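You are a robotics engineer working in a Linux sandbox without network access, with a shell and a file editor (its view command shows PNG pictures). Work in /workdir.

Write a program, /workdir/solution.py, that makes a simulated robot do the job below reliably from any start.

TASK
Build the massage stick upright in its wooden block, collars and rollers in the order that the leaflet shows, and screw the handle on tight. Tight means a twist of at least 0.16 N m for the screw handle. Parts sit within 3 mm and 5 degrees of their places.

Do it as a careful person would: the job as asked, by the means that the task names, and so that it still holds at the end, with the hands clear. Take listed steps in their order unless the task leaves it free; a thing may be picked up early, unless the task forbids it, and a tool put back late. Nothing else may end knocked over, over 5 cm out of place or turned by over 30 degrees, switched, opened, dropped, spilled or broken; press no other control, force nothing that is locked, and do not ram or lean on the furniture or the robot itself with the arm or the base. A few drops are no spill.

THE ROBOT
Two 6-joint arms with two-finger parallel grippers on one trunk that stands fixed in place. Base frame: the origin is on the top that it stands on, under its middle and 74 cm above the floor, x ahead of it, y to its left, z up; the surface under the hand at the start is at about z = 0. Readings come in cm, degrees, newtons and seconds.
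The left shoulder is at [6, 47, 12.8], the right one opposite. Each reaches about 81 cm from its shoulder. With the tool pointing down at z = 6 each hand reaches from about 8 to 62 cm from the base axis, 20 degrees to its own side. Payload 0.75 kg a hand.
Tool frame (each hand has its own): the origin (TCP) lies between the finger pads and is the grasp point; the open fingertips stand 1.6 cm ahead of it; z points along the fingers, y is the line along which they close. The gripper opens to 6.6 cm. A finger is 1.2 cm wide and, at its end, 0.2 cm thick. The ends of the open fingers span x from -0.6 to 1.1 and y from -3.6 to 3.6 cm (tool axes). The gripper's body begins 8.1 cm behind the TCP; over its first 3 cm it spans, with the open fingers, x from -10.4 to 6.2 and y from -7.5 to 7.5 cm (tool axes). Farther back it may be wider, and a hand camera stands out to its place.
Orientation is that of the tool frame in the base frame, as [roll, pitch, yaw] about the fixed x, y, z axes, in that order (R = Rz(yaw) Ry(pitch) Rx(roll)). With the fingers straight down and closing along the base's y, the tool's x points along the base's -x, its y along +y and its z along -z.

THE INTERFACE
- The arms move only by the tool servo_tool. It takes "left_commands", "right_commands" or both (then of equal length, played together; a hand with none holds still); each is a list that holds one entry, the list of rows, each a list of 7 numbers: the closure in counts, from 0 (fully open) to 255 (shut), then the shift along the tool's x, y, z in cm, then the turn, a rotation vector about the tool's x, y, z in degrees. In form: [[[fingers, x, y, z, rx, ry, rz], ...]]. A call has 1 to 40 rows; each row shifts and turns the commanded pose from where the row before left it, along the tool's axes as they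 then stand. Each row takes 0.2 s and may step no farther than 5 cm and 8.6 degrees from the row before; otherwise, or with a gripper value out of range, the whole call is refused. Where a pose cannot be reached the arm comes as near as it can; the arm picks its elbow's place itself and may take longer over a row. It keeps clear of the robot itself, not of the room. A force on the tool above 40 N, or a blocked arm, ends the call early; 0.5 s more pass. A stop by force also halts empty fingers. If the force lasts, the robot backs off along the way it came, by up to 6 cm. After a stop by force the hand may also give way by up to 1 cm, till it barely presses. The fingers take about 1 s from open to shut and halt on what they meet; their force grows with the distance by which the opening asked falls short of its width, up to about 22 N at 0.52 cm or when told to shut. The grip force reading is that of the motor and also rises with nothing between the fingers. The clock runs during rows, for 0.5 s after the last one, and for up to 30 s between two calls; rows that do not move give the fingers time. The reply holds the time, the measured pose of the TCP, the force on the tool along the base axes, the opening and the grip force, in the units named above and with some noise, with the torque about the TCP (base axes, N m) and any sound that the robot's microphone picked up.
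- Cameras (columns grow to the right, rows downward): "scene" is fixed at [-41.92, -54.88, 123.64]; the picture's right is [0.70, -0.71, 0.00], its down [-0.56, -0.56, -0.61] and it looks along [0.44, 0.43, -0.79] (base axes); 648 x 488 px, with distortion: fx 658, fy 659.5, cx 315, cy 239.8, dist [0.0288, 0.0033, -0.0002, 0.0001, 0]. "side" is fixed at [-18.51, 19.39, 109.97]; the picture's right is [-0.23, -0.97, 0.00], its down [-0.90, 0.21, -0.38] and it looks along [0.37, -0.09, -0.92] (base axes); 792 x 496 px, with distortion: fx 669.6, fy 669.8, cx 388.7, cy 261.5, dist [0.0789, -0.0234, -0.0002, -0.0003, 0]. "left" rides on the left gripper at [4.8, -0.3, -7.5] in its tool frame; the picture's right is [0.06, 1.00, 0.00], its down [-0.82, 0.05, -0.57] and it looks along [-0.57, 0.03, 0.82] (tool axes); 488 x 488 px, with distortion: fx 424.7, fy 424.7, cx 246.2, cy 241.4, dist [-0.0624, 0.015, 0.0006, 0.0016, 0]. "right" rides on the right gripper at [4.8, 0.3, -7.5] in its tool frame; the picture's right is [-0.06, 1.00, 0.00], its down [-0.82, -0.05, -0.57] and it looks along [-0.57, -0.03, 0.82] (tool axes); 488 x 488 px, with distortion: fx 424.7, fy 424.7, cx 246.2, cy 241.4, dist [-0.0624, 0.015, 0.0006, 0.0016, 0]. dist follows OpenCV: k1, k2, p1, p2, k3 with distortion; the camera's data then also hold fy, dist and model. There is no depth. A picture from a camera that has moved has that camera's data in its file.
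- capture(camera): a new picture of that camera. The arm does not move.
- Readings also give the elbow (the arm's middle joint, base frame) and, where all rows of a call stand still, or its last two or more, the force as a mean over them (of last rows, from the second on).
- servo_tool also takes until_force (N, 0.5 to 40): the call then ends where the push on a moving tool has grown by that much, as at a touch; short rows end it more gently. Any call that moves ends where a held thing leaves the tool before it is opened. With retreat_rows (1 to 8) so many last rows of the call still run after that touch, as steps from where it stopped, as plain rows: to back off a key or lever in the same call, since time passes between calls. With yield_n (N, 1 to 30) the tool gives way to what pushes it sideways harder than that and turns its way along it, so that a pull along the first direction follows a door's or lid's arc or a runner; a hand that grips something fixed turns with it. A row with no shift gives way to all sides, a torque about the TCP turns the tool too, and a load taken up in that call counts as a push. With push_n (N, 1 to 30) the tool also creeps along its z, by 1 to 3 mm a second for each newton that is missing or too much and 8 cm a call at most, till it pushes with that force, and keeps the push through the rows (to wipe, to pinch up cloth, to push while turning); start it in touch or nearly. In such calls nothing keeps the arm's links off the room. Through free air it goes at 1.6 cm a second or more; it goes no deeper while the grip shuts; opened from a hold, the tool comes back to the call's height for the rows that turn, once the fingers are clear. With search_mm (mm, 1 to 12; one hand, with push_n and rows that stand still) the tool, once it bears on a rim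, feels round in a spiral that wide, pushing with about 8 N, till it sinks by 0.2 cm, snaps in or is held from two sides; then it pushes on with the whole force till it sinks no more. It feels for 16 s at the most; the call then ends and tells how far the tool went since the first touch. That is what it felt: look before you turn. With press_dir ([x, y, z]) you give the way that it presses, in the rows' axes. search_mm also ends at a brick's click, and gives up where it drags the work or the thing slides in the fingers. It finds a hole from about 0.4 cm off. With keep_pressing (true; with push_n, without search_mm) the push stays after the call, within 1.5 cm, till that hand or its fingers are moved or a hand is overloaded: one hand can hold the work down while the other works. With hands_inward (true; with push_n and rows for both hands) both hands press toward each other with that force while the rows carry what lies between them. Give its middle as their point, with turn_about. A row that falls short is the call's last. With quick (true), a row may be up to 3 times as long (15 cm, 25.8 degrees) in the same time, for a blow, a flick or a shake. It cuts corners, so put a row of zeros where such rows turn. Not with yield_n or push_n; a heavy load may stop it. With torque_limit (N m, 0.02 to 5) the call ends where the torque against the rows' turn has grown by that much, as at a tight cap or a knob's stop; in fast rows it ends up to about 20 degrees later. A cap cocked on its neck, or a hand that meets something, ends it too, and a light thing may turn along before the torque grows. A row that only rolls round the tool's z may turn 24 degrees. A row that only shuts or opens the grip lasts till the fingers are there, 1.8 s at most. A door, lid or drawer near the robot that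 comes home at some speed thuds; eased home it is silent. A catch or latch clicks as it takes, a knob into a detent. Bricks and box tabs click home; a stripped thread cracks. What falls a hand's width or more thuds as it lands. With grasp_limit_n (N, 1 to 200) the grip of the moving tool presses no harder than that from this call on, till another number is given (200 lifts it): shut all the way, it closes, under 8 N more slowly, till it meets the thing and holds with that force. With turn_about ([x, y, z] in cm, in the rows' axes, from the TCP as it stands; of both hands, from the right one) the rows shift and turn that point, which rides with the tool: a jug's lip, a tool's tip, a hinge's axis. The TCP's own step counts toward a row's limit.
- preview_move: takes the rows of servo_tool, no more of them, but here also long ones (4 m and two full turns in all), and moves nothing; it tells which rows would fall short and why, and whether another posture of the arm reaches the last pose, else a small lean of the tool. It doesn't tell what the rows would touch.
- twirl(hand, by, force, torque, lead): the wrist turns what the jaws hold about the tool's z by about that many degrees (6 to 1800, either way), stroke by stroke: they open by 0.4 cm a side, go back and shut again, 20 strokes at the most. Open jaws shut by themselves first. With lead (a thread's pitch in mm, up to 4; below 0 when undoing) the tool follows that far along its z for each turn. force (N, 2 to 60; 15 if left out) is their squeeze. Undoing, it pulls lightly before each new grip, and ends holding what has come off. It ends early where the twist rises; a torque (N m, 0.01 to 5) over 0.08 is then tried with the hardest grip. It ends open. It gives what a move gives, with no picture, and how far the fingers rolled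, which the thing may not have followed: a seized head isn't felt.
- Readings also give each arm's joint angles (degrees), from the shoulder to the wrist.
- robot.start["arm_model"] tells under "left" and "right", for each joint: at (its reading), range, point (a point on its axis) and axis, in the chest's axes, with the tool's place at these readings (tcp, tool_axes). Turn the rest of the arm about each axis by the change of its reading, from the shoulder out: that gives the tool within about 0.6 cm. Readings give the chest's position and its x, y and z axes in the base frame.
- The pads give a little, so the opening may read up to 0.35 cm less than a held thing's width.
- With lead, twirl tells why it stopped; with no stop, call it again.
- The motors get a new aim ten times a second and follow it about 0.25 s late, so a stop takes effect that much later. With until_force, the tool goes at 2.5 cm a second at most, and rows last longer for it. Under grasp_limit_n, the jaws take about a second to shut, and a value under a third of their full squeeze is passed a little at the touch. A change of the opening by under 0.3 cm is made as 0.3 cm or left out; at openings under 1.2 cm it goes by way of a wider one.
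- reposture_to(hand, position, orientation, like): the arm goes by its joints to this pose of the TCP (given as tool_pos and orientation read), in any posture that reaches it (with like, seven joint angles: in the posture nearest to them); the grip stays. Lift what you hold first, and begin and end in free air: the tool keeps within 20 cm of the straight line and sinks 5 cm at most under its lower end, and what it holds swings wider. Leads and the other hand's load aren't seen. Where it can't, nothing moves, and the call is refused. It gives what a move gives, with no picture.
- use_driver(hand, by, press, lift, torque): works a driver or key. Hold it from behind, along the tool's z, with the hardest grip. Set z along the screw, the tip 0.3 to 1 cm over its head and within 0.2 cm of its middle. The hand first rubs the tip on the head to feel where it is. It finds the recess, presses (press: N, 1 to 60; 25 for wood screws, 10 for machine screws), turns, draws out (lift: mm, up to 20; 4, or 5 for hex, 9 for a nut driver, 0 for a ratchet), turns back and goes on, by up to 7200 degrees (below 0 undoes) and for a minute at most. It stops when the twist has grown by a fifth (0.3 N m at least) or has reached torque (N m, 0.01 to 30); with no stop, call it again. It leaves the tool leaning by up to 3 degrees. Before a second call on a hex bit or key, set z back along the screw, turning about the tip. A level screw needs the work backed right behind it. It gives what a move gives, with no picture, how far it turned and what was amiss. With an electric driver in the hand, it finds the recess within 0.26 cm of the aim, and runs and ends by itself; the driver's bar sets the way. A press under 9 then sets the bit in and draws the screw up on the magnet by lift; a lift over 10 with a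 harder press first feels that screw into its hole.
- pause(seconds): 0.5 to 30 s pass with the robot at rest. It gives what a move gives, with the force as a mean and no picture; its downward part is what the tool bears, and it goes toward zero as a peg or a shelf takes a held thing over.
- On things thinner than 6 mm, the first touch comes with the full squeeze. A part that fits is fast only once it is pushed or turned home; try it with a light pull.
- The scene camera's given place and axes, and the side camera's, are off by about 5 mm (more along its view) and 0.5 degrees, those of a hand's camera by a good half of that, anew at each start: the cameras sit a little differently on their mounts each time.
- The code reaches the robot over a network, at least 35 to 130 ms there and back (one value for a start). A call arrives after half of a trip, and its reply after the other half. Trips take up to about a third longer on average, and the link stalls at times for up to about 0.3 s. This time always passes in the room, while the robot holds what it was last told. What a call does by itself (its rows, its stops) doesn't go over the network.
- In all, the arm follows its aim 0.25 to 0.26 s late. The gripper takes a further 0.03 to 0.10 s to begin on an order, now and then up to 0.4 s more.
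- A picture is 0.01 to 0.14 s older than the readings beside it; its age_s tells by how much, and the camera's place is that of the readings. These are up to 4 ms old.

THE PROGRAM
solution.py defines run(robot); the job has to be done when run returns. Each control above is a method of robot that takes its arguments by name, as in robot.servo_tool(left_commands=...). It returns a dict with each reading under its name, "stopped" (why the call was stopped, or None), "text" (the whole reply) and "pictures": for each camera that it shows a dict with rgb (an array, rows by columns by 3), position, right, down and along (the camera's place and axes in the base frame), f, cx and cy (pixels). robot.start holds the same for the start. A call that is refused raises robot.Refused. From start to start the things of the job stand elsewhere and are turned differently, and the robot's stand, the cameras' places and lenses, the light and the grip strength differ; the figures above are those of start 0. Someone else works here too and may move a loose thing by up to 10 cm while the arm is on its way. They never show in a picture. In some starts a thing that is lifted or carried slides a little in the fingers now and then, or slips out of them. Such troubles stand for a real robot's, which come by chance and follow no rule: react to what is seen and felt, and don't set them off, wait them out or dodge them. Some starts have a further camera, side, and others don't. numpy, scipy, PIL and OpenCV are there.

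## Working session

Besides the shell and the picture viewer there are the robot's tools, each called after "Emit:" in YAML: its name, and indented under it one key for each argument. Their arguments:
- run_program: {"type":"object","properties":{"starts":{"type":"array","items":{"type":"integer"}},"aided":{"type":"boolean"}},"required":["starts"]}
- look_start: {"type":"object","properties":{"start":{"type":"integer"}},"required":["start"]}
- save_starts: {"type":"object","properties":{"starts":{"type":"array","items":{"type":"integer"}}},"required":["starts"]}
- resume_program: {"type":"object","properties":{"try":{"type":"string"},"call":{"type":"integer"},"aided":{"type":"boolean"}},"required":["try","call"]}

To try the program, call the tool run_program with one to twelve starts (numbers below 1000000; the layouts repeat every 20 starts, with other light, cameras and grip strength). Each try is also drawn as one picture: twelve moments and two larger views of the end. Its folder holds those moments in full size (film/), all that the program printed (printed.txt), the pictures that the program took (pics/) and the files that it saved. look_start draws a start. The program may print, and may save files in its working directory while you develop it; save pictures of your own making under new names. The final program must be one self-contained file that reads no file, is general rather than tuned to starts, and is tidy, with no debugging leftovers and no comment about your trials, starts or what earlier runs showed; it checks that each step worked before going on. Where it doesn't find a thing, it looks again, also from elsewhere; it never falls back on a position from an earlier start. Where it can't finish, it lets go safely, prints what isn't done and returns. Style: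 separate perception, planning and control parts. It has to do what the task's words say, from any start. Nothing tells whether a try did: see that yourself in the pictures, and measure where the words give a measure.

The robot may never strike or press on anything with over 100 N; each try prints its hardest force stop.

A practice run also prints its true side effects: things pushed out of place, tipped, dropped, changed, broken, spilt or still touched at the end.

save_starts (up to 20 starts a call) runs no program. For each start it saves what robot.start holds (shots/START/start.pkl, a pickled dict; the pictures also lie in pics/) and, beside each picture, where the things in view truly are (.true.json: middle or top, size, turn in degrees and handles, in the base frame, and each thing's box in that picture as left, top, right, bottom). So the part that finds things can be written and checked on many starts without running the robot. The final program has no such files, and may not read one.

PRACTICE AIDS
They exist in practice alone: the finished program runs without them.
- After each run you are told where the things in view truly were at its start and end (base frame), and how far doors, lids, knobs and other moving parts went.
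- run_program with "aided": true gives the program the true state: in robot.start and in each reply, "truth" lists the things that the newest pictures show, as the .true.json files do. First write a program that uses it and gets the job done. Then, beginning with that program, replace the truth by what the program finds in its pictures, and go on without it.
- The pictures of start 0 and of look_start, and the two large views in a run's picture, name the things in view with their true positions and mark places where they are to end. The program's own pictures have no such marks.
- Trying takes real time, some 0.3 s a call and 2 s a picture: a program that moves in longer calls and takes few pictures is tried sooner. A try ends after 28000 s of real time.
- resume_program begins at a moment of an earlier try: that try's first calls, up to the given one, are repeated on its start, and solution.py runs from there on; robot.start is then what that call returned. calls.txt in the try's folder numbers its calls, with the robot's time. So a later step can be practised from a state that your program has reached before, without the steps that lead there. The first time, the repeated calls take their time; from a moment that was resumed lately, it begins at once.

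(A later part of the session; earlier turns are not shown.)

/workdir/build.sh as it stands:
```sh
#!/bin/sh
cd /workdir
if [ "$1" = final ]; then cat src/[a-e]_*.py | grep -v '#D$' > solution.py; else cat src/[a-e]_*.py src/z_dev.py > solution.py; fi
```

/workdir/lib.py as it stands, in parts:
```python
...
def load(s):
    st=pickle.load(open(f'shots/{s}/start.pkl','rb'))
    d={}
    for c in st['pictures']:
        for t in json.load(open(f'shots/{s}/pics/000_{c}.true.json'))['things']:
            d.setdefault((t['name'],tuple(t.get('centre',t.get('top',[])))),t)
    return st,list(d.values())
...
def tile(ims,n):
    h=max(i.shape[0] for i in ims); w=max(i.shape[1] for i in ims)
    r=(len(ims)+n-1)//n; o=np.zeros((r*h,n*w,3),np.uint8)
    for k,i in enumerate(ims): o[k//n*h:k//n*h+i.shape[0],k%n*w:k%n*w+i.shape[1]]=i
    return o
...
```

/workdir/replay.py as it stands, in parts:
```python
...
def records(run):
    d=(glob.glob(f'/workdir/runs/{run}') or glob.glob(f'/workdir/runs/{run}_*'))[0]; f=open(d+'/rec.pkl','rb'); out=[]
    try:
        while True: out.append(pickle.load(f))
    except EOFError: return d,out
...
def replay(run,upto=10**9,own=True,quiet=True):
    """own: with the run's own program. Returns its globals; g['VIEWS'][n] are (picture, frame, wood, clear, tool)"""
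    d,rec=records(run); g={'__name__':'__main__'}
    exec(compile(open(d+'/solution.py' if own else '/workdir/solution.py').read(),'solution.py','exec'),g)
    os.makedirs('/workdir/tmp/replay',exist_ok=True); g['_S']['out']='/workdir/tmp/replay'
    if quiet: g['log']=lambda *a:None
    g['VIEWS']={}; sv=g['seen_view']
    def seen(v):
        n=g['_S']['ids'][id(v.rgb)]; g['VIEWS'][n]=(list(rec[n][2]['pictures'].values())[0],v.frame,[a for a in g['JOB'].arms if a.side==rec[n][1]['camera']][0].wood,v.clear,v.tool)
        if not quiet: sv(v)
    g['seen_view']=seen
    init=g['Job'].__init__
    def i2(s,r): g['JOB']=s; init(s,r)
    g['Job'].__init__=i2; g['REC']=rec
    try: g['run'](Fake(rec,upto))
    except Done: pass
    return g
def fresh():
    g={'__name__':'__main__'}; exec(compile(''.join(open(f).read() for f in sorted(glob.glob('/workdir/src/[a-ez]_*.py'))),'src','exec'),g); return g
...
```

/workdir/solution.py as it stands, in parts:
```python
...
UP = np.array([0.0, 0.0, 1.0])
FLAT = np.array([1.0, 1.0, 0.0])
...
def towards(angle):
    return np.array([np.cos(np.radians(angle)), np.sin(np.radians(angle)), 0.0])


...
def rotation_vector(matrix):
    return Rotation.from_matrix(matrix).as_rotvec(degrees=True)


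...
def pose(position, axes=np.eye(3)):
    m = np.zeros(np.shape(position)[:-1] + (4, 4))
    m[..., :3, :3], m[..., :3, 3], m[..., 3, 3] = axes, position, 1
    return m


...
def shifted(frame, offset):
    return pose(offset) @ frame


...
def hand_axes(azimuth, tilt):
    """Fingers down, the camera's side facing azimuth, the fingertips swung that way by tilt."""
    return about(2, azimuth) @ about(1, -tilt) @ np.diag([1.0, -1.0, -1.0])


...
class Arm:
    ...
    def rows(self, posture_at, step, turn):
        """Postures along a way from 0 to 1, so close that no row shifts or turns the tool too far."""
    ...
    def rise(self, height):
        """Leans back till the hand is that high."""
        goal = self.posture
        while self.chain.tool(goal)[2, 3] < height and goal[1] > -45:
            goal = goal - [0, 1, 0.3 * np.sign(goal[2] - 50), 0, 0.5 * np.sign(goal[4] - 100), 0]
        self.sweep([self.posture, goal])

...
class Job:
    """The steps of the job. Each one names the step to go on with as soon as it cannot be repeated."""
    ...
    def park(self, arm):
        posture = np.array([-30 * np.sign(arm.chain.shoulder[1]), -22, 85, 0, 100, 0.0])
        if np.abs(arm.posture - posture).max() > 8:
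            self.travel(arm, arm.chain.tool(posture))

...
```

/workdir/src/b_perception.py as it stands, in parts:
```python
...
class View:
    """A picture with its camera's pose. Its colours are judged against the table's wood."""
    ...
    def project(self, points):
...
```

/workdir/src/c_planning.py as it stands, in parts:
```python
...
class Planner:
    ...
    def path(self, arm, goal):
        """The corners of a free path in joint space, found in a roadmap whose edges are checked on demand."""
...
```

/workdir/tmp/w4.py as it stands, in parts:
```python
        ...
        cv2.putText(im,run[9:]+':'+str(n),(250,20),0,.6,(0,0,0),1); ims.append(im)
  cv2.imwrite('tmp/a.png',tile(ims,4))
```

```bash
cd /workdir && tail -12 tmp/mem.log | head -3; grep 'travel\|pick\|grip' runs/018_start1000/log.txt | tail -32 | cut -c1-150; grep 'search\|DROP' runs/018_start1005/log.txt | sed -n '1,14p' | cut -c1-170; cat > tmp/w8.py <<'E'
import sys,pickle; sys.path.insert(0,'/workdir')
from replay import *
from lib import *
G=fresh(); globals().update({k:v for k,v in G.items() if not k.startswith('__') and k not in('run',)})
def views(run):
    d,rec=records(run); V={}; S={}; f=open(d+'/views.pkl','rb')
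    try:
        while True:
            n,fr,w,c,t,s=pickle.load(f); V[n]=(list(rec[n][2]['pictures'].values())[0],fr,w,np.unpackbits(c).reshape(488,488),t); S[n]=s
    except EOFError: return V,S
def mk(V,n):
    p,f,w,c,t=V[n]; v=View(p,f,w); v.clear=c.copy(); v.tool=t; return v
def crops(V,ns,point,half=40,zoom=3):
    out=[]
    for n in ns:
        v=mk(V,n); p=v.project(np.array(point,float))
        if p.min()>half and p.max()<488-half and v.clear[int(p[1]),int(p[0])]:
            x,y=p.astype(int); c=cv2.resize(v.rgb[y-half:y+half,x-half:x+half,::-1],None,fx=zoom,fy=zoom,interpolation=cv2.INTER_CUBIC); cv2.putText(c,str(n),(3,15),0,.5,(0,255,255),1); out.append((n,c))
    return out
if __name__=='__main__':
    V,S=views('018_start1005'); a=crops(V,[n for n in V if 151<n<230],(32.6,-25.7,2.1))[:6]
    V,S=views('018_start1006'); a+=crops(V,[n for n in V if 64<n<170],(27.3,15.2,2.1))[:6]
    cv2.imwrite('tmp/a.png',tile([c for _,c in a],6))
E
python3 tmp/w8.py
```

```text
12:05:40 Mem: 3984 672 2809 13 732 3312 107 107 106
12:06:40 Mem: 3984 1342 2113 13 758 2642 265 261 261
12:07:40 Mem: 3984 1409 2058 13 746 2575 267 266 265
[64]     grip 0.0
[68]     travel right [ 24.3  -36.45  35.68] [ 30. -22.  85.  -0. 100.   0.] miss [0.04 0.06 0.11]
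[69]     travel right [ 16.68 -36.64  11.  ] [  31.  -18.  131.   10.   79. -141.] miss [-0.43  0.06 -0.65]
[70]     pick handle[ 13.8  -36.15   1.72][-0.98  0.18 -0.  ]q0.86 [ 0.22 -0.09  0.  ]
[75]     pick handle[ 13.79 -36.12   1.66][-0.98  0.18 -0.  ]q0.86 [0.03 0.01 0.  ]
[82]     grip 0.0
[86]     travel right [ 24.3  -36.45  35.68] [ 30. -22.  85.  -0. 100.   0.] miss [-0.1   0.06 -0.11]
[87]     travel right [ 14.23 -36.18  11.25] [  53.  -30.  136.    0.   74. -116.] miss [-0.25 -0.27 -0.45]
[88]     pick handle[ 13.84 -36.11   1.82][-0.98  0.18 -0.  ]q0.85 [ 0.25 -0.05  0.  ]
[93]     pick handle[ 13.8  -36.11   1.76][-0.98  0.18 -0.  ]q0.79 [-0.02 -0.    0.  ]
[99]     grip 0.0
[103]     travel right [ 24.3  -36.45  35.68] [ 30. -22.  85.  -0. 100.   0.] miss [ 0.11  0.16 -0.21]
[104]     travel right [ 18.98 -37.08  10.11] [  20.   -2.  124.   15.   85. -155.] miss [-0.37 -0.17 -0.52]
[105]     pick handle[ 13.72 -36.12   1.64][-0.98  0.18 -0.  ]q0.81 [ 0.19 -0.07 -0.  ]
[110]     pick handle[ 13.75 -36.11   1.65][-0.98  0.18 -0.  ]q0.77 [0.02 0.01 0.  ]
[117]     grip 0.0
[121]     travel right [ 24.3  -36.45  35.68] [ 30. -22.  85.  -0. 100.   0.] miss [-0.02  0.04  0.02]
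[122]     travel right [ 17.29 -36.31  10.85] [ 33. -15. 129.   9.  79.  32.] miss [-0.41 -0.13 -0.64]
[123]     pick handle[ 13.42 -36.07   1.74][-0.98  0.18 -0.  ]q0.95 [-0.12 -0.03  0.  ]
[128]     pick handle[ 13.44 -36.07   1.71][-0.98  0.18 -0.  ]q0.95 [ 0.03 -0.    0.  ]
[135]     grip 0.0
[139]     travel right [ 24.3  -36.45  35.68] [ 30. -22.  85.  -0. 100.   0.] miss [-0.07  0.07  0.1 ]
[140]     travel right [ 14.82 -36.24  11.25] [ 51. -29. 135.   0.  74.  52.] miss [-0.32 -0.03 -0.52]
[141]     pick handle[ 13.45 -36.06   1.73][-0.98  0.18 -0.  ]q0.98 [-0.07 -0.01  0.  ]
[146]     pick handle[ 13.49 -36.05   1.72][-0.98  0.18 -0.  ]q0.97 [0.04 0.01 0.  ]
[152]     grip 0.0
[156]     travel right [ 24.3  -36.45  35.68] [ 30. -22.  85.  -0. 100.   0.] miss [ 0.2   0.12 -0.1 ]
[157]     travel right [ 12.33 -36.17  11.  ] [ 84. -36. 140. -15.  76.  90.] miss [-0.23 -0.26 -0.47]
[158]     pick handle[ 13.51 -36.09   1.73][-0.98  0.18 -0.  ]q1.00 [ 0.01 -0.05  0.  ]
[163]     pick handle[ 13.52 -36.06   1.71][-0.98  0.18 -0.  ]q1.00 [0.   0.04 0.  ]
[168]     grip 0.0
[172]     travel right [ 24.3  -36.45  35.68] [ 30. -22.  85.  -0. 100.   0.] miss [0.2  0.21 0.05]
[63] DROPPED knobbly [22.89  7.26 21.81] [([8.2, 28.3, 1.2], -172.0, 180), ([10.3, -25.9, 1.2], 109.0, 0)]
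[65]   search left [21.92  5.94  1.  ] 193 ['collar', 'ribbed', 'smooth', 'handle', 'collar', 'smooth', 'knobbly', 'ribbed']
[67]   search left [21.92 11.94  1.  ] 187 ['collar', 'ribbed', 'smooth', 'handle', 'collar', 'smooth', 'knobbly', 'ribbed', 'knobbly']
[86]   search left [27.43  3.22  1.  ] 175 ['collar', 'ribbed', 'handle', 'collar', 'smooth', 'smooth', 'ribbed', 'knobbly', 'knobbly']
[150] DROPPED smooth [17.99  8.14 33.06] [([9.9, -12.3, 1.2], 179.0, 0), ([32.6, -25.7, 2.1], -76.0, 90)]
[152]   search left [19.93  7.56  1.  ] 189 ['collar', 'ribbed', 'handle', 'smooth', 'collar', 'ribbed', 'knobbly']
[154]   search left [25.93  1.56  1.  ] 167 ['collar', 'ribbed', 'handle', 'smooth', 'collar', 'ribbed', 'knobbly']
[156]   search left [19.93 19.56  1.  ] 158 ['ribbed', 'handle', 'smooth', 'collar', 'knobbly', 'collar', 'ribbed']
[158]   search left [7.93 1.56 1.  ] 157 ['ribbed', 'handle', 'smooth', 'collar', 'knobbly', 'collar', 'ribbed']
[160]   search left [31.93  7.56  1.  ] 145 ['ribbed', 'handle', 'smooth', 'collar', 'collar', 'collar', 'knobbly', 'ribbed']
[162]   search left [31.93 13.56  1.  ] 144 ['ribbed', 'handle', 'smooth', 'collar', 'collar', 'collar', 'knobbly', 'ribbed']
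[164]   search left [31.93  1.56  1.  ] 135 ['ribbed', 'handle', 'smooth', 'collar', 'collar', 'collar', 'ribbed', 'knobbly']
[166]   search left [1.93 7.56 1.  ] 134 ['ribbed', 'handle', 'smooth', 'collar', 'collar', 'collar', 'ribbed', 'knobbly']
[168]   search right [ 7.93 -4.44  1.  ] 129 ['handle', 'collar', 'collar', 'knobbly', 'ribbed', 'smooth', 'ribbed']
```

View /workdir/tmp/a.png

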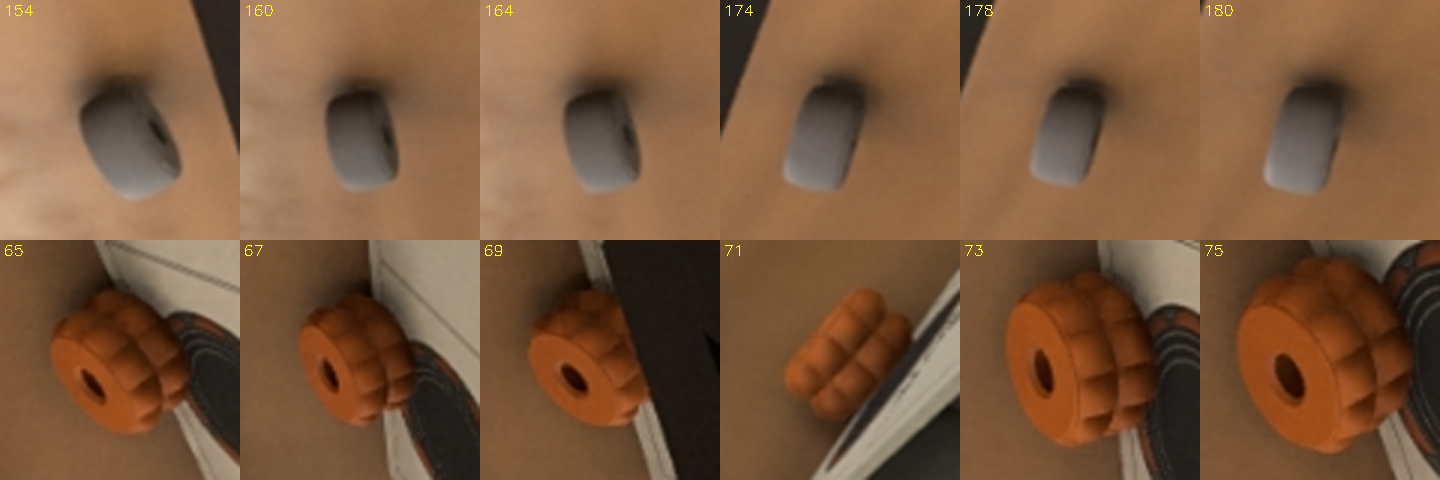

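```bash
cd /workdir && cat > tmp/exp1.py <<'E'

def run(robot):
    j = Job(robot); a = j.arms[1]
    a.rise(36); j.park(a); j.scene.mapped=True
    def pv(tools, closure):
        T=[a.measured]+tools; rows=[]
        for x,y in zip(T,T[1:]):
            s=np.linalg.inv(x)@y; rows.append([closure]+np.r_[s[:3,3],rotation_vector(s[:3,:3])].round(3).tolist())
        return robot.preview_move(right_commands=[rows])
    first=True
    import re
    for name,c0,ang in (('base',a.chain.shoulder*FLAT,54),('base',a.chain.shoulder*FLAT,90),('trunk',np.zeros(3),-60)):
      for closure in (0,62,200):
        for turn in (90,0):
          out=[]
          for r in ((10,12,13,14,15,16,17,18) if name=='base' else (6,7,8,9,10,11,12,14)):
            t=pose(c0+r*towards(ang)+2.2*UP,hand_axes(ang+turn+(180 if turn==0 and name=='trunk' else 0),0))
            o=pv([shifted(t,20*UP),t],closure)
            if first: print({k:v for k,v in o.items() if k!='truth'}); first=False
            m=re.findall(r'row 2[^\n]*?([\d.]+) cm',o['text']); out.append(m[0] if m else '-')
          print(name,ang,closure,turn,out)
    print(o['text'])
E
./build.sh; cat tmp/exp1.py >> solution.py
```

```text
(no output)
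```

Emit:
run_program:
  starts: [0]
  aided: true

```text
start 0: the program ran to its end; ended at 14 s after 148 calls; force stops 0; side effects: none; picture: runs/019_start0/film.png
truly, at the start (base frame, cm): end collar middle [38.4, -13.8, 0.5], turned 105.0 degrees; knobbly roller middle [15.4, 31.5, 1.2], turned 176.0 degrees; smooth roller middle [28.8, -5.5, 1.2], turned 106.0 degrees; ribbed roller middle [0.8, 28.0, 1.2], turned 111.0 degrees; ribbed roller middle [17.0, -14.5, 1.2], turned 128.0 degrees; smooth roller middle [24.4, 5.5, 1.2], turned 12.0 degrees; knobbly roller middle [12.1, -24.2, 1.2], turned 117.0 degrees; end collar middle [-4.4, 20.4, 0.5], turned -7.0 degrees; screw handle middle [13.9, -35.9, 1.7], turned 169.0 degrees; leaflet middle [45.6, 22.0, 13.3], turned -98.0 degrees
truly, at the end (base frame, cm): end collar middle [38.4, -13.8, 0.5], turned 105.0 degrees; knobbly roller middle [15.4, 31.5, 1.2], turned 176.0 degrees; smooth roller middle [28.8, -5.5, 1.2], turned 106.0 degrees; ribbed roller middle [0.8, 28.0, 1.2], turned 111.0 degrees; ribbed roller middle [17.0, -14.5, 1.2], turned 128.0 degrees; smooth roller middle [24.4, 5.5, 1.2], turned 12.0 degrees; knobbly roller middle [12.1, -24.2, 1.2], turned 117.0 degrees; end collar middle [-4.4, 20.4, 0.5], turned -7.0 degrees; screw handle middle [13.9, -35.9, 1.7], turned 169.0 degrees; leaflet middle [45.6, 22.0, 13.3], turned -98.0 degrees
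[0]     travel right [ 24.28 -36.46  35.67] [ 30. -22.  85.  -0. 100.   0.] miss [ 0.26 -0.02 -0.25]
{'stopped': None, 'text': "right hand would fall short: row 2 (row 2: the arm would meet the robot's body; short by 8.4 cm and 0.0 degrees; no clear posture reaches the last pose from here)", 'right hand would fall short': "row 2 (row 2: the arm would meet the robot's body; short by 8.4 cm and 0.0 degrees; no clear posture reaches the last pose from here)", 'pictures': {}}
base 54 0 90 ['8.4', '7.9', '7.9', '7.9', '6.1', '3.7', '-', '-']
base 54 0 0 ['-', '-', '-', '-', '-', '-', '-', '-']
base 54 62 90 ['8.4', '7.9', '7.9', '7.9', '6.1', '3.7', '-', '-']
base 54 62 0 ['-', '-', '-', '-', '-', '-', '-', '-']
base 54 200 90 ['8.4', '7.9', '7.9', '7.9', '6.1', '3.7', '-', '-']
base 54 200 0 ['-', '-', '-', '-', '-', '-', '-', '-']
base 90 0 90 ['9.5', '8.5', '8.5', '8.5', '6.7', '4.7', '1.3', '-']
base 90 0 0 ['-', '-', '-', '-', '-', '-', '-', '-']
base 90 62 90 ['9.5', '8.5', '8.5', '8.5', '6.7', '4.7', '1.3', '-']
base 90 62 0 ['-', '-', '-', '-', '-', '-', '-', '-']
base 90 200 90 ['9.5', '8.5', '8.5', '8.5', '6.7', '4.7', '1.3', '-']
base 90 200 0 ['-', '-', '-', '-', '-', '-', '-', '-']
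trunk -60 0 90 ['-', '-', '-', '-', '-', '-', '-', '-']
trunk -60 0 0 ['5.6', '3.6', '0.6', '-', '-', '-', '-', '-']
trunk -60 62 90 ['-', '-', '-', '-', '-', '-', '-', '-']
trunk -60 62 0 ['5.6', '3.6', '0.6', '-', '-', '-', '-', '-']
trunk -60 200 90 ['-', '-', '-', '-', '-', '-', '-', '-']
trunk -60 200 0 ['5.6', '3.6', '0.6', '-', '-', '-', '-', '-']
every row is in reach
```

```bash
cd /workdir && ls && wc -l src/*.py && cat build.sh && cat src/a_geometry.py
```

```text
base.py
build.sh
chk_survey.py
ed.py
exp.py
kin.py
lib.py
pics
replay.py
runs
shots
show.py
solution.py
src
start0
sv.py
tmp
zoom.py
  233 src/a_geometry.py
  477 src/b_perception.py
  336 src/c_planning.py
  159 src/d_control.py
  511 src/e_task.py
  213 src/p0.py
   99 src/z_dev.py
 2028 total
#!/bin/sh
cd /workdir
if [ "$1" = final ]; then cat src/[a-e]_*.py | grep -v '#D$' > solution.py; else cat src/[a-e]_*.py src/z_dev.py > solution.py; fi
"""Threads the collars and rollers of a massage stick on its rod and screws the handle on tight.

Lengths are in cm, angles in degrees; a pose is a 4 x 4 matrix in the base frame.
"""
import itertools
from contextlib import suppress
from copy import copy
from dataclasses import dataclass

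import cv2
import numpy as np
from scipy.optimize import least_squares
from scipy.sparse.csgraph import dijkstra
from scipy.spatial.transform import Rotation

# ======================================================================================
# The kit
# ======================================================================================

FLANGE = 1.8
# Each shape is a list of convex pieces, each piece a list of (distance along the axis from the
# middle, radius). A handle's axis points from its threaded mouth to its closed end; the "foot"
# is as much of the rod's own handle as shows above the block.
PROFILES = {
    "collar": [[(-0.5, 1.42), (-0.42, 1.5), (0.42, 1.5), (0.5, 1.42)]],
    "smooth": [[(-1.2, 1.8), (-1.05, 1.93), (-0.6, 2.04), (0.6, 2.04), (1.05, 1.93), (1.2, 1.8)]],
    "ribbed": [[(-1.2, 1.8), (-0.9, 2.04), (0.9, 2.04), (1.2, 1.8)]],
    "knobbly": [[(-1.2, 1.75), (-0.65, 2.02), (0.65, 2.02), (1.2, 1.75)]],
    "handle": [[(-4.7, 1.7), (-4.6, FLANGE), (-3.95, FLANGE), (-3.85, 1.7)]] + [
        [(min(bulge + d, 4.7), 1.46 + 0.04 * np.cos(5 * d)) for d in (-0.7, -0.3, -0.15, 0, 0.15, 0.3, 0.7)]
        for bulge in np.arange(-2.93, 4.7, 1.25)],
    "foot": [[(2.8, 1.7), (2.7, FLANGE), (2.05, FLANGE), (1.95, 1.7)], [(1.95, 1.47), (-2.8, 1.47)]],
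}
HALF = {"collar": 0.5, "smooth": 1.2, "ribbed": 1.2, "knobbly": 1.2, "handle": 4.7, "foot": 2.8}
RADIUS = {"collar": 1.5, "smooth": 2.05, "ribbed": 2.05, "knobbly": 2.05, "handle": 1.5, "foot": 1.5}
COLOUR = {"collar": "pale", "smooth": "pale", "ribbed": "teal", "knobbly": "orange", "handle": "dark", "foot": "dark"}
RINGS = ("collar", "smooth", "ribbed", "knobbly")
PLATE_HALF, PLATE_TOP = 6.0, 1.2
SOCKET_RADIUS, SOCKET_TOP = 3.25, 4.6
STACK_FOOT = 10.2
FOOT_MIDDLE = STACK_FOOT - HALF["foot"]
STUD_TOP = 28.0
# The handle's mouth over the last collar when it is set on the stud and when it is home; the turn in between.
GAP_SEATED, GAP_HOME, THREAD = 0.9, 0.2, 2200.0
PAGE_WIDTH, PAGE_HEIGHT, PAGE_LEAN, EASEL_DEPTH = 42.0, 30.0, 28.0, 19.3
# The middles (across, up) of the leaflet's panels that add a roller, between those for the two collars.
ROLLER_PANELS = np.array([(10.0 * (panel % 4) - 15, 23.0 - 8.8 * (panel // 4)) for panel in range(2, 8)])
# The dark disc in the leaflet's last panel.
DISC, DISC_RADIUS = np.array([15.1, 5.0]), 3.5

# ======================================================================================
# Geometry
# ======================================================================================

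UP = np.array([0.0, 0.0, 1.0])
FLAT = np.array([1.0, 1.0, 0.0])


class Setback(Exception):
    """A step did not work out."""


class NoWay(Setback):
    """No free path leads to a pose."""


def norm(v):
    return np.linalg.norm(v, axis=-1)


def unit(v):
    return np.asarray(v, float) / np.maximum(norm(v), 1e-9)[..., None]


def heading(v):
    return np.degrees(np.arctan2(v[1], v[0]))


def towards(angle):
    return np.array([np.cos(np.radians(angle)), np.sin(np.radians(angle)), 0.0])


def about(axis, angle):
    """Rotations about the x (0), y (1) or z (2) axis."""
    angle = np.radians(angle)
    i, j = (axis + 1) % 3, (axis + 2) % 3
    m = np.zeros(np.shape(angle) + (3, 3))
    m[..., axis, axis] = 1
    m[..., i, i] = m[..., j, j] = np.cos(angle)
    m[..., j, i], m[..., i, j] = np.sin(angle), -np.sin(angle)
    return m


def rotation(vector):
    return Rotation.from_rotvec(vector, degrees=True).as_matrix()


def rotation_vector(matrix):
    return Rotation.from_matrix(matrix).as_rotvec(degrees=True)


def swing(a, b):
    """The smallest rotation that takes direction a to direction b."""
    normal = np.cross(a, b)
    return rotation(unit(normal) * np.degrees(np.arctan2(norm(normal), np.dot(a, b))))


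def basis(axis):
    """A rotation whose third column is the given axis."""
    x = unit(np.cross([0.0, 1.0, 0.0] if abs(axis[2]) > 0.7 else UP, axis))
    return np.column_stack([x, np.cross(axis, x), axis])


def pose(position, axes=np.eye(3)):
    m = np.zeros(np.shape(position)[:-1] + (4, 4))
    m[..., :3, :3], m[..., :3, 3], m[..., 3, 3] = axes, position, 1
    return m


def carry(frame, points):
    return np.asarray(points) @ frame[:3, :3].T + frame[:3, 3]


def shifted(frame, offset):
    return pose(offset) @ frame


def pivoted(frame, axes, centre):
    return pose(centre - axes @ centre, axes) @ frame


def hand_axes(azimuth, tilt):
    """Fingers down, the camera's side facing azimuth, the fingertips swung that way by tilt."""
    return about(2, azimuth) @ about(1, -tilt) @ np.diag([1.0, -1.0, -1.0])


def circle(count):
    a = np.arange(count) * 2 * np.pi / count
    return np.column_stack([np.cos(a), np.sin(a)])


def lathe(profile, count=72):
    return np.vstack([np.column_stack([r * circle(count), np.full(count, z)]) for z, r in profile])


def grid(*ranges):
    return np.array(list(itertools.product(*ranges)), float)


@dataclass(eq=False)
class Part:
    kind: str
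    centre: np.ndarray
    axis: np.ndarray
    quality: float = 1.0

    def moved(self, frame):
        return Part(self.kind, carry(frame, self.centre), frame[:3, :3] @ self.axis, self.quality)

    @property
    def mouth(self):
        return self.centre - HALF[self.kind] * self.axis

    @property
    def upright(self):
        return abs(self.axis[2]) > 0.7

    @property
    def rest(self):
        """The height of its middle over what it lies on."""
        return HALF[self.kind] if self.upright else RADIUS[self.kind] + 0.15 * (self.kind == "handle")

    def settled(self):
        """As it comes to lie on the table: a ring on its face, the handle on its side."""
        part = Part(self.kind, self.centre * FLAT, unit(self.axis * FLAT) if self.kind == "handle" else UP)
        return part.moved(pose(part.rest * UP))


class Chain:
    """An arm's kinematics. Joints: heading, lean, elbow, forearm roll, wrist pitch, wrist roll."""

    MOVING = [0, 1, 3, 4, 5, 6]

    def __init__(self, model, chest):
        points = np.array(model["point"] + [model["tcp"]]) + chest
        self.shoulder = points[1]
        self.upper, self.fore, self.hand = norm(np.diff(points[[1, 3, 5, 7]], axis=0))
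        sense = np.sign(model["axis"][0][2])
        rise = points[3] - points[1]
        crook = np.degrees(np.arctan2(rise @ towards(sense * model["at"][0]), rise[2])) - model["at"][1]
        self.sense, self.zero = np.array([sense, 1, 1, sense, 1, sense]), np.array([0, crook, -crook, 0, 0, 0])
        self.low, self.high = np.array(model["range"])[self.MOVING].T + self.zero
        self.low[2], self.low[4] = 12.0, 6.0

    def joints(self, readings):
        return np.array(readings)[self.MOVING] * self.sense + self.zero

    def links(self, q):
        """Elbow, wrist, tool pose and joint axes, for one posture or many."""
        q = np.moveaxis(q, -1, 0)
        base = about(2, q[0])
        elbow = self.shoulder + self.upper * (base @ about(1, q[1]))[..., 2]
        fore = base @ about(1, q[1] + q[2]) @ about(2, q[3])
        wrist = elbow + self.fore * fore[..., 2]
        tool = fore @ about(1, q[4]) @ about(2, q[5])
        axes = [base[..., 2], base[..., 1], base[..., 1], fore[..., 2], fore[..., 1], tool[..., 2]]
        return elbow, wrist, pose(wrist + self.hand * tool[..., 2], tool), np.stack(axes, -2)

    def tool(self, q):
        return self.links(q)[2]

    def load(self, q):
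        """The rough moment of the arm's weight about each joint, in N m."""
        elbow, wrist, tool, axes = self.links(q)
        hand = 0.09 * tool[..., :3, :3] @ [-1.2, 0.0, 8.0]
        fore = hand + 0.13 * (wrist - elbow)
        upper = fore + 0.22 * (elbow - self.shoulder)
        return np.sum(np.cross(UP, np.stack([upper, upper, fore, hand, hand, hand], -2)) * axes, -1)

    def solve(self, tool):
        """The elbow-up posture for a tool pose; the arm is stretched where it is out of reach."""
        x, y, z = tool[:3, 3] - self.hand * tool[:3, 2] - self.shoulder
        cosine = (x * x + y * y + z * z - self.upper ** 2 - self.fore ** 2) / (2 * self.upper * self.fore)
        bend = np.arccos(np.clip(cosine, -1, 1))
        lean = np.arctan2(np.hypot(x, y), z) - np.arctan2(np.sin(bend), self.upper / self.fore + np.cos(bend))
        arm = np.degrees([np.arctan2(y, x), lean, bend])
        m = (about(2, arm[0]) @ about(1, arm[1] + arm[2])).T @ tool[:3, :3]
        wrist = [np.arctan2(m[1, 2], m[0, 2]), np.arccos(np.clip(m[2, 2], -1, 1)), np.arctan2(m[2, 1], -m[2, 0])]
        return np.r_[arm, np.degrees(wrist)]

    def slack(self, q):
        """How far the nearest joint is from its end."""
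        return np.minimum(q - self.low, self.high - q).min()
```

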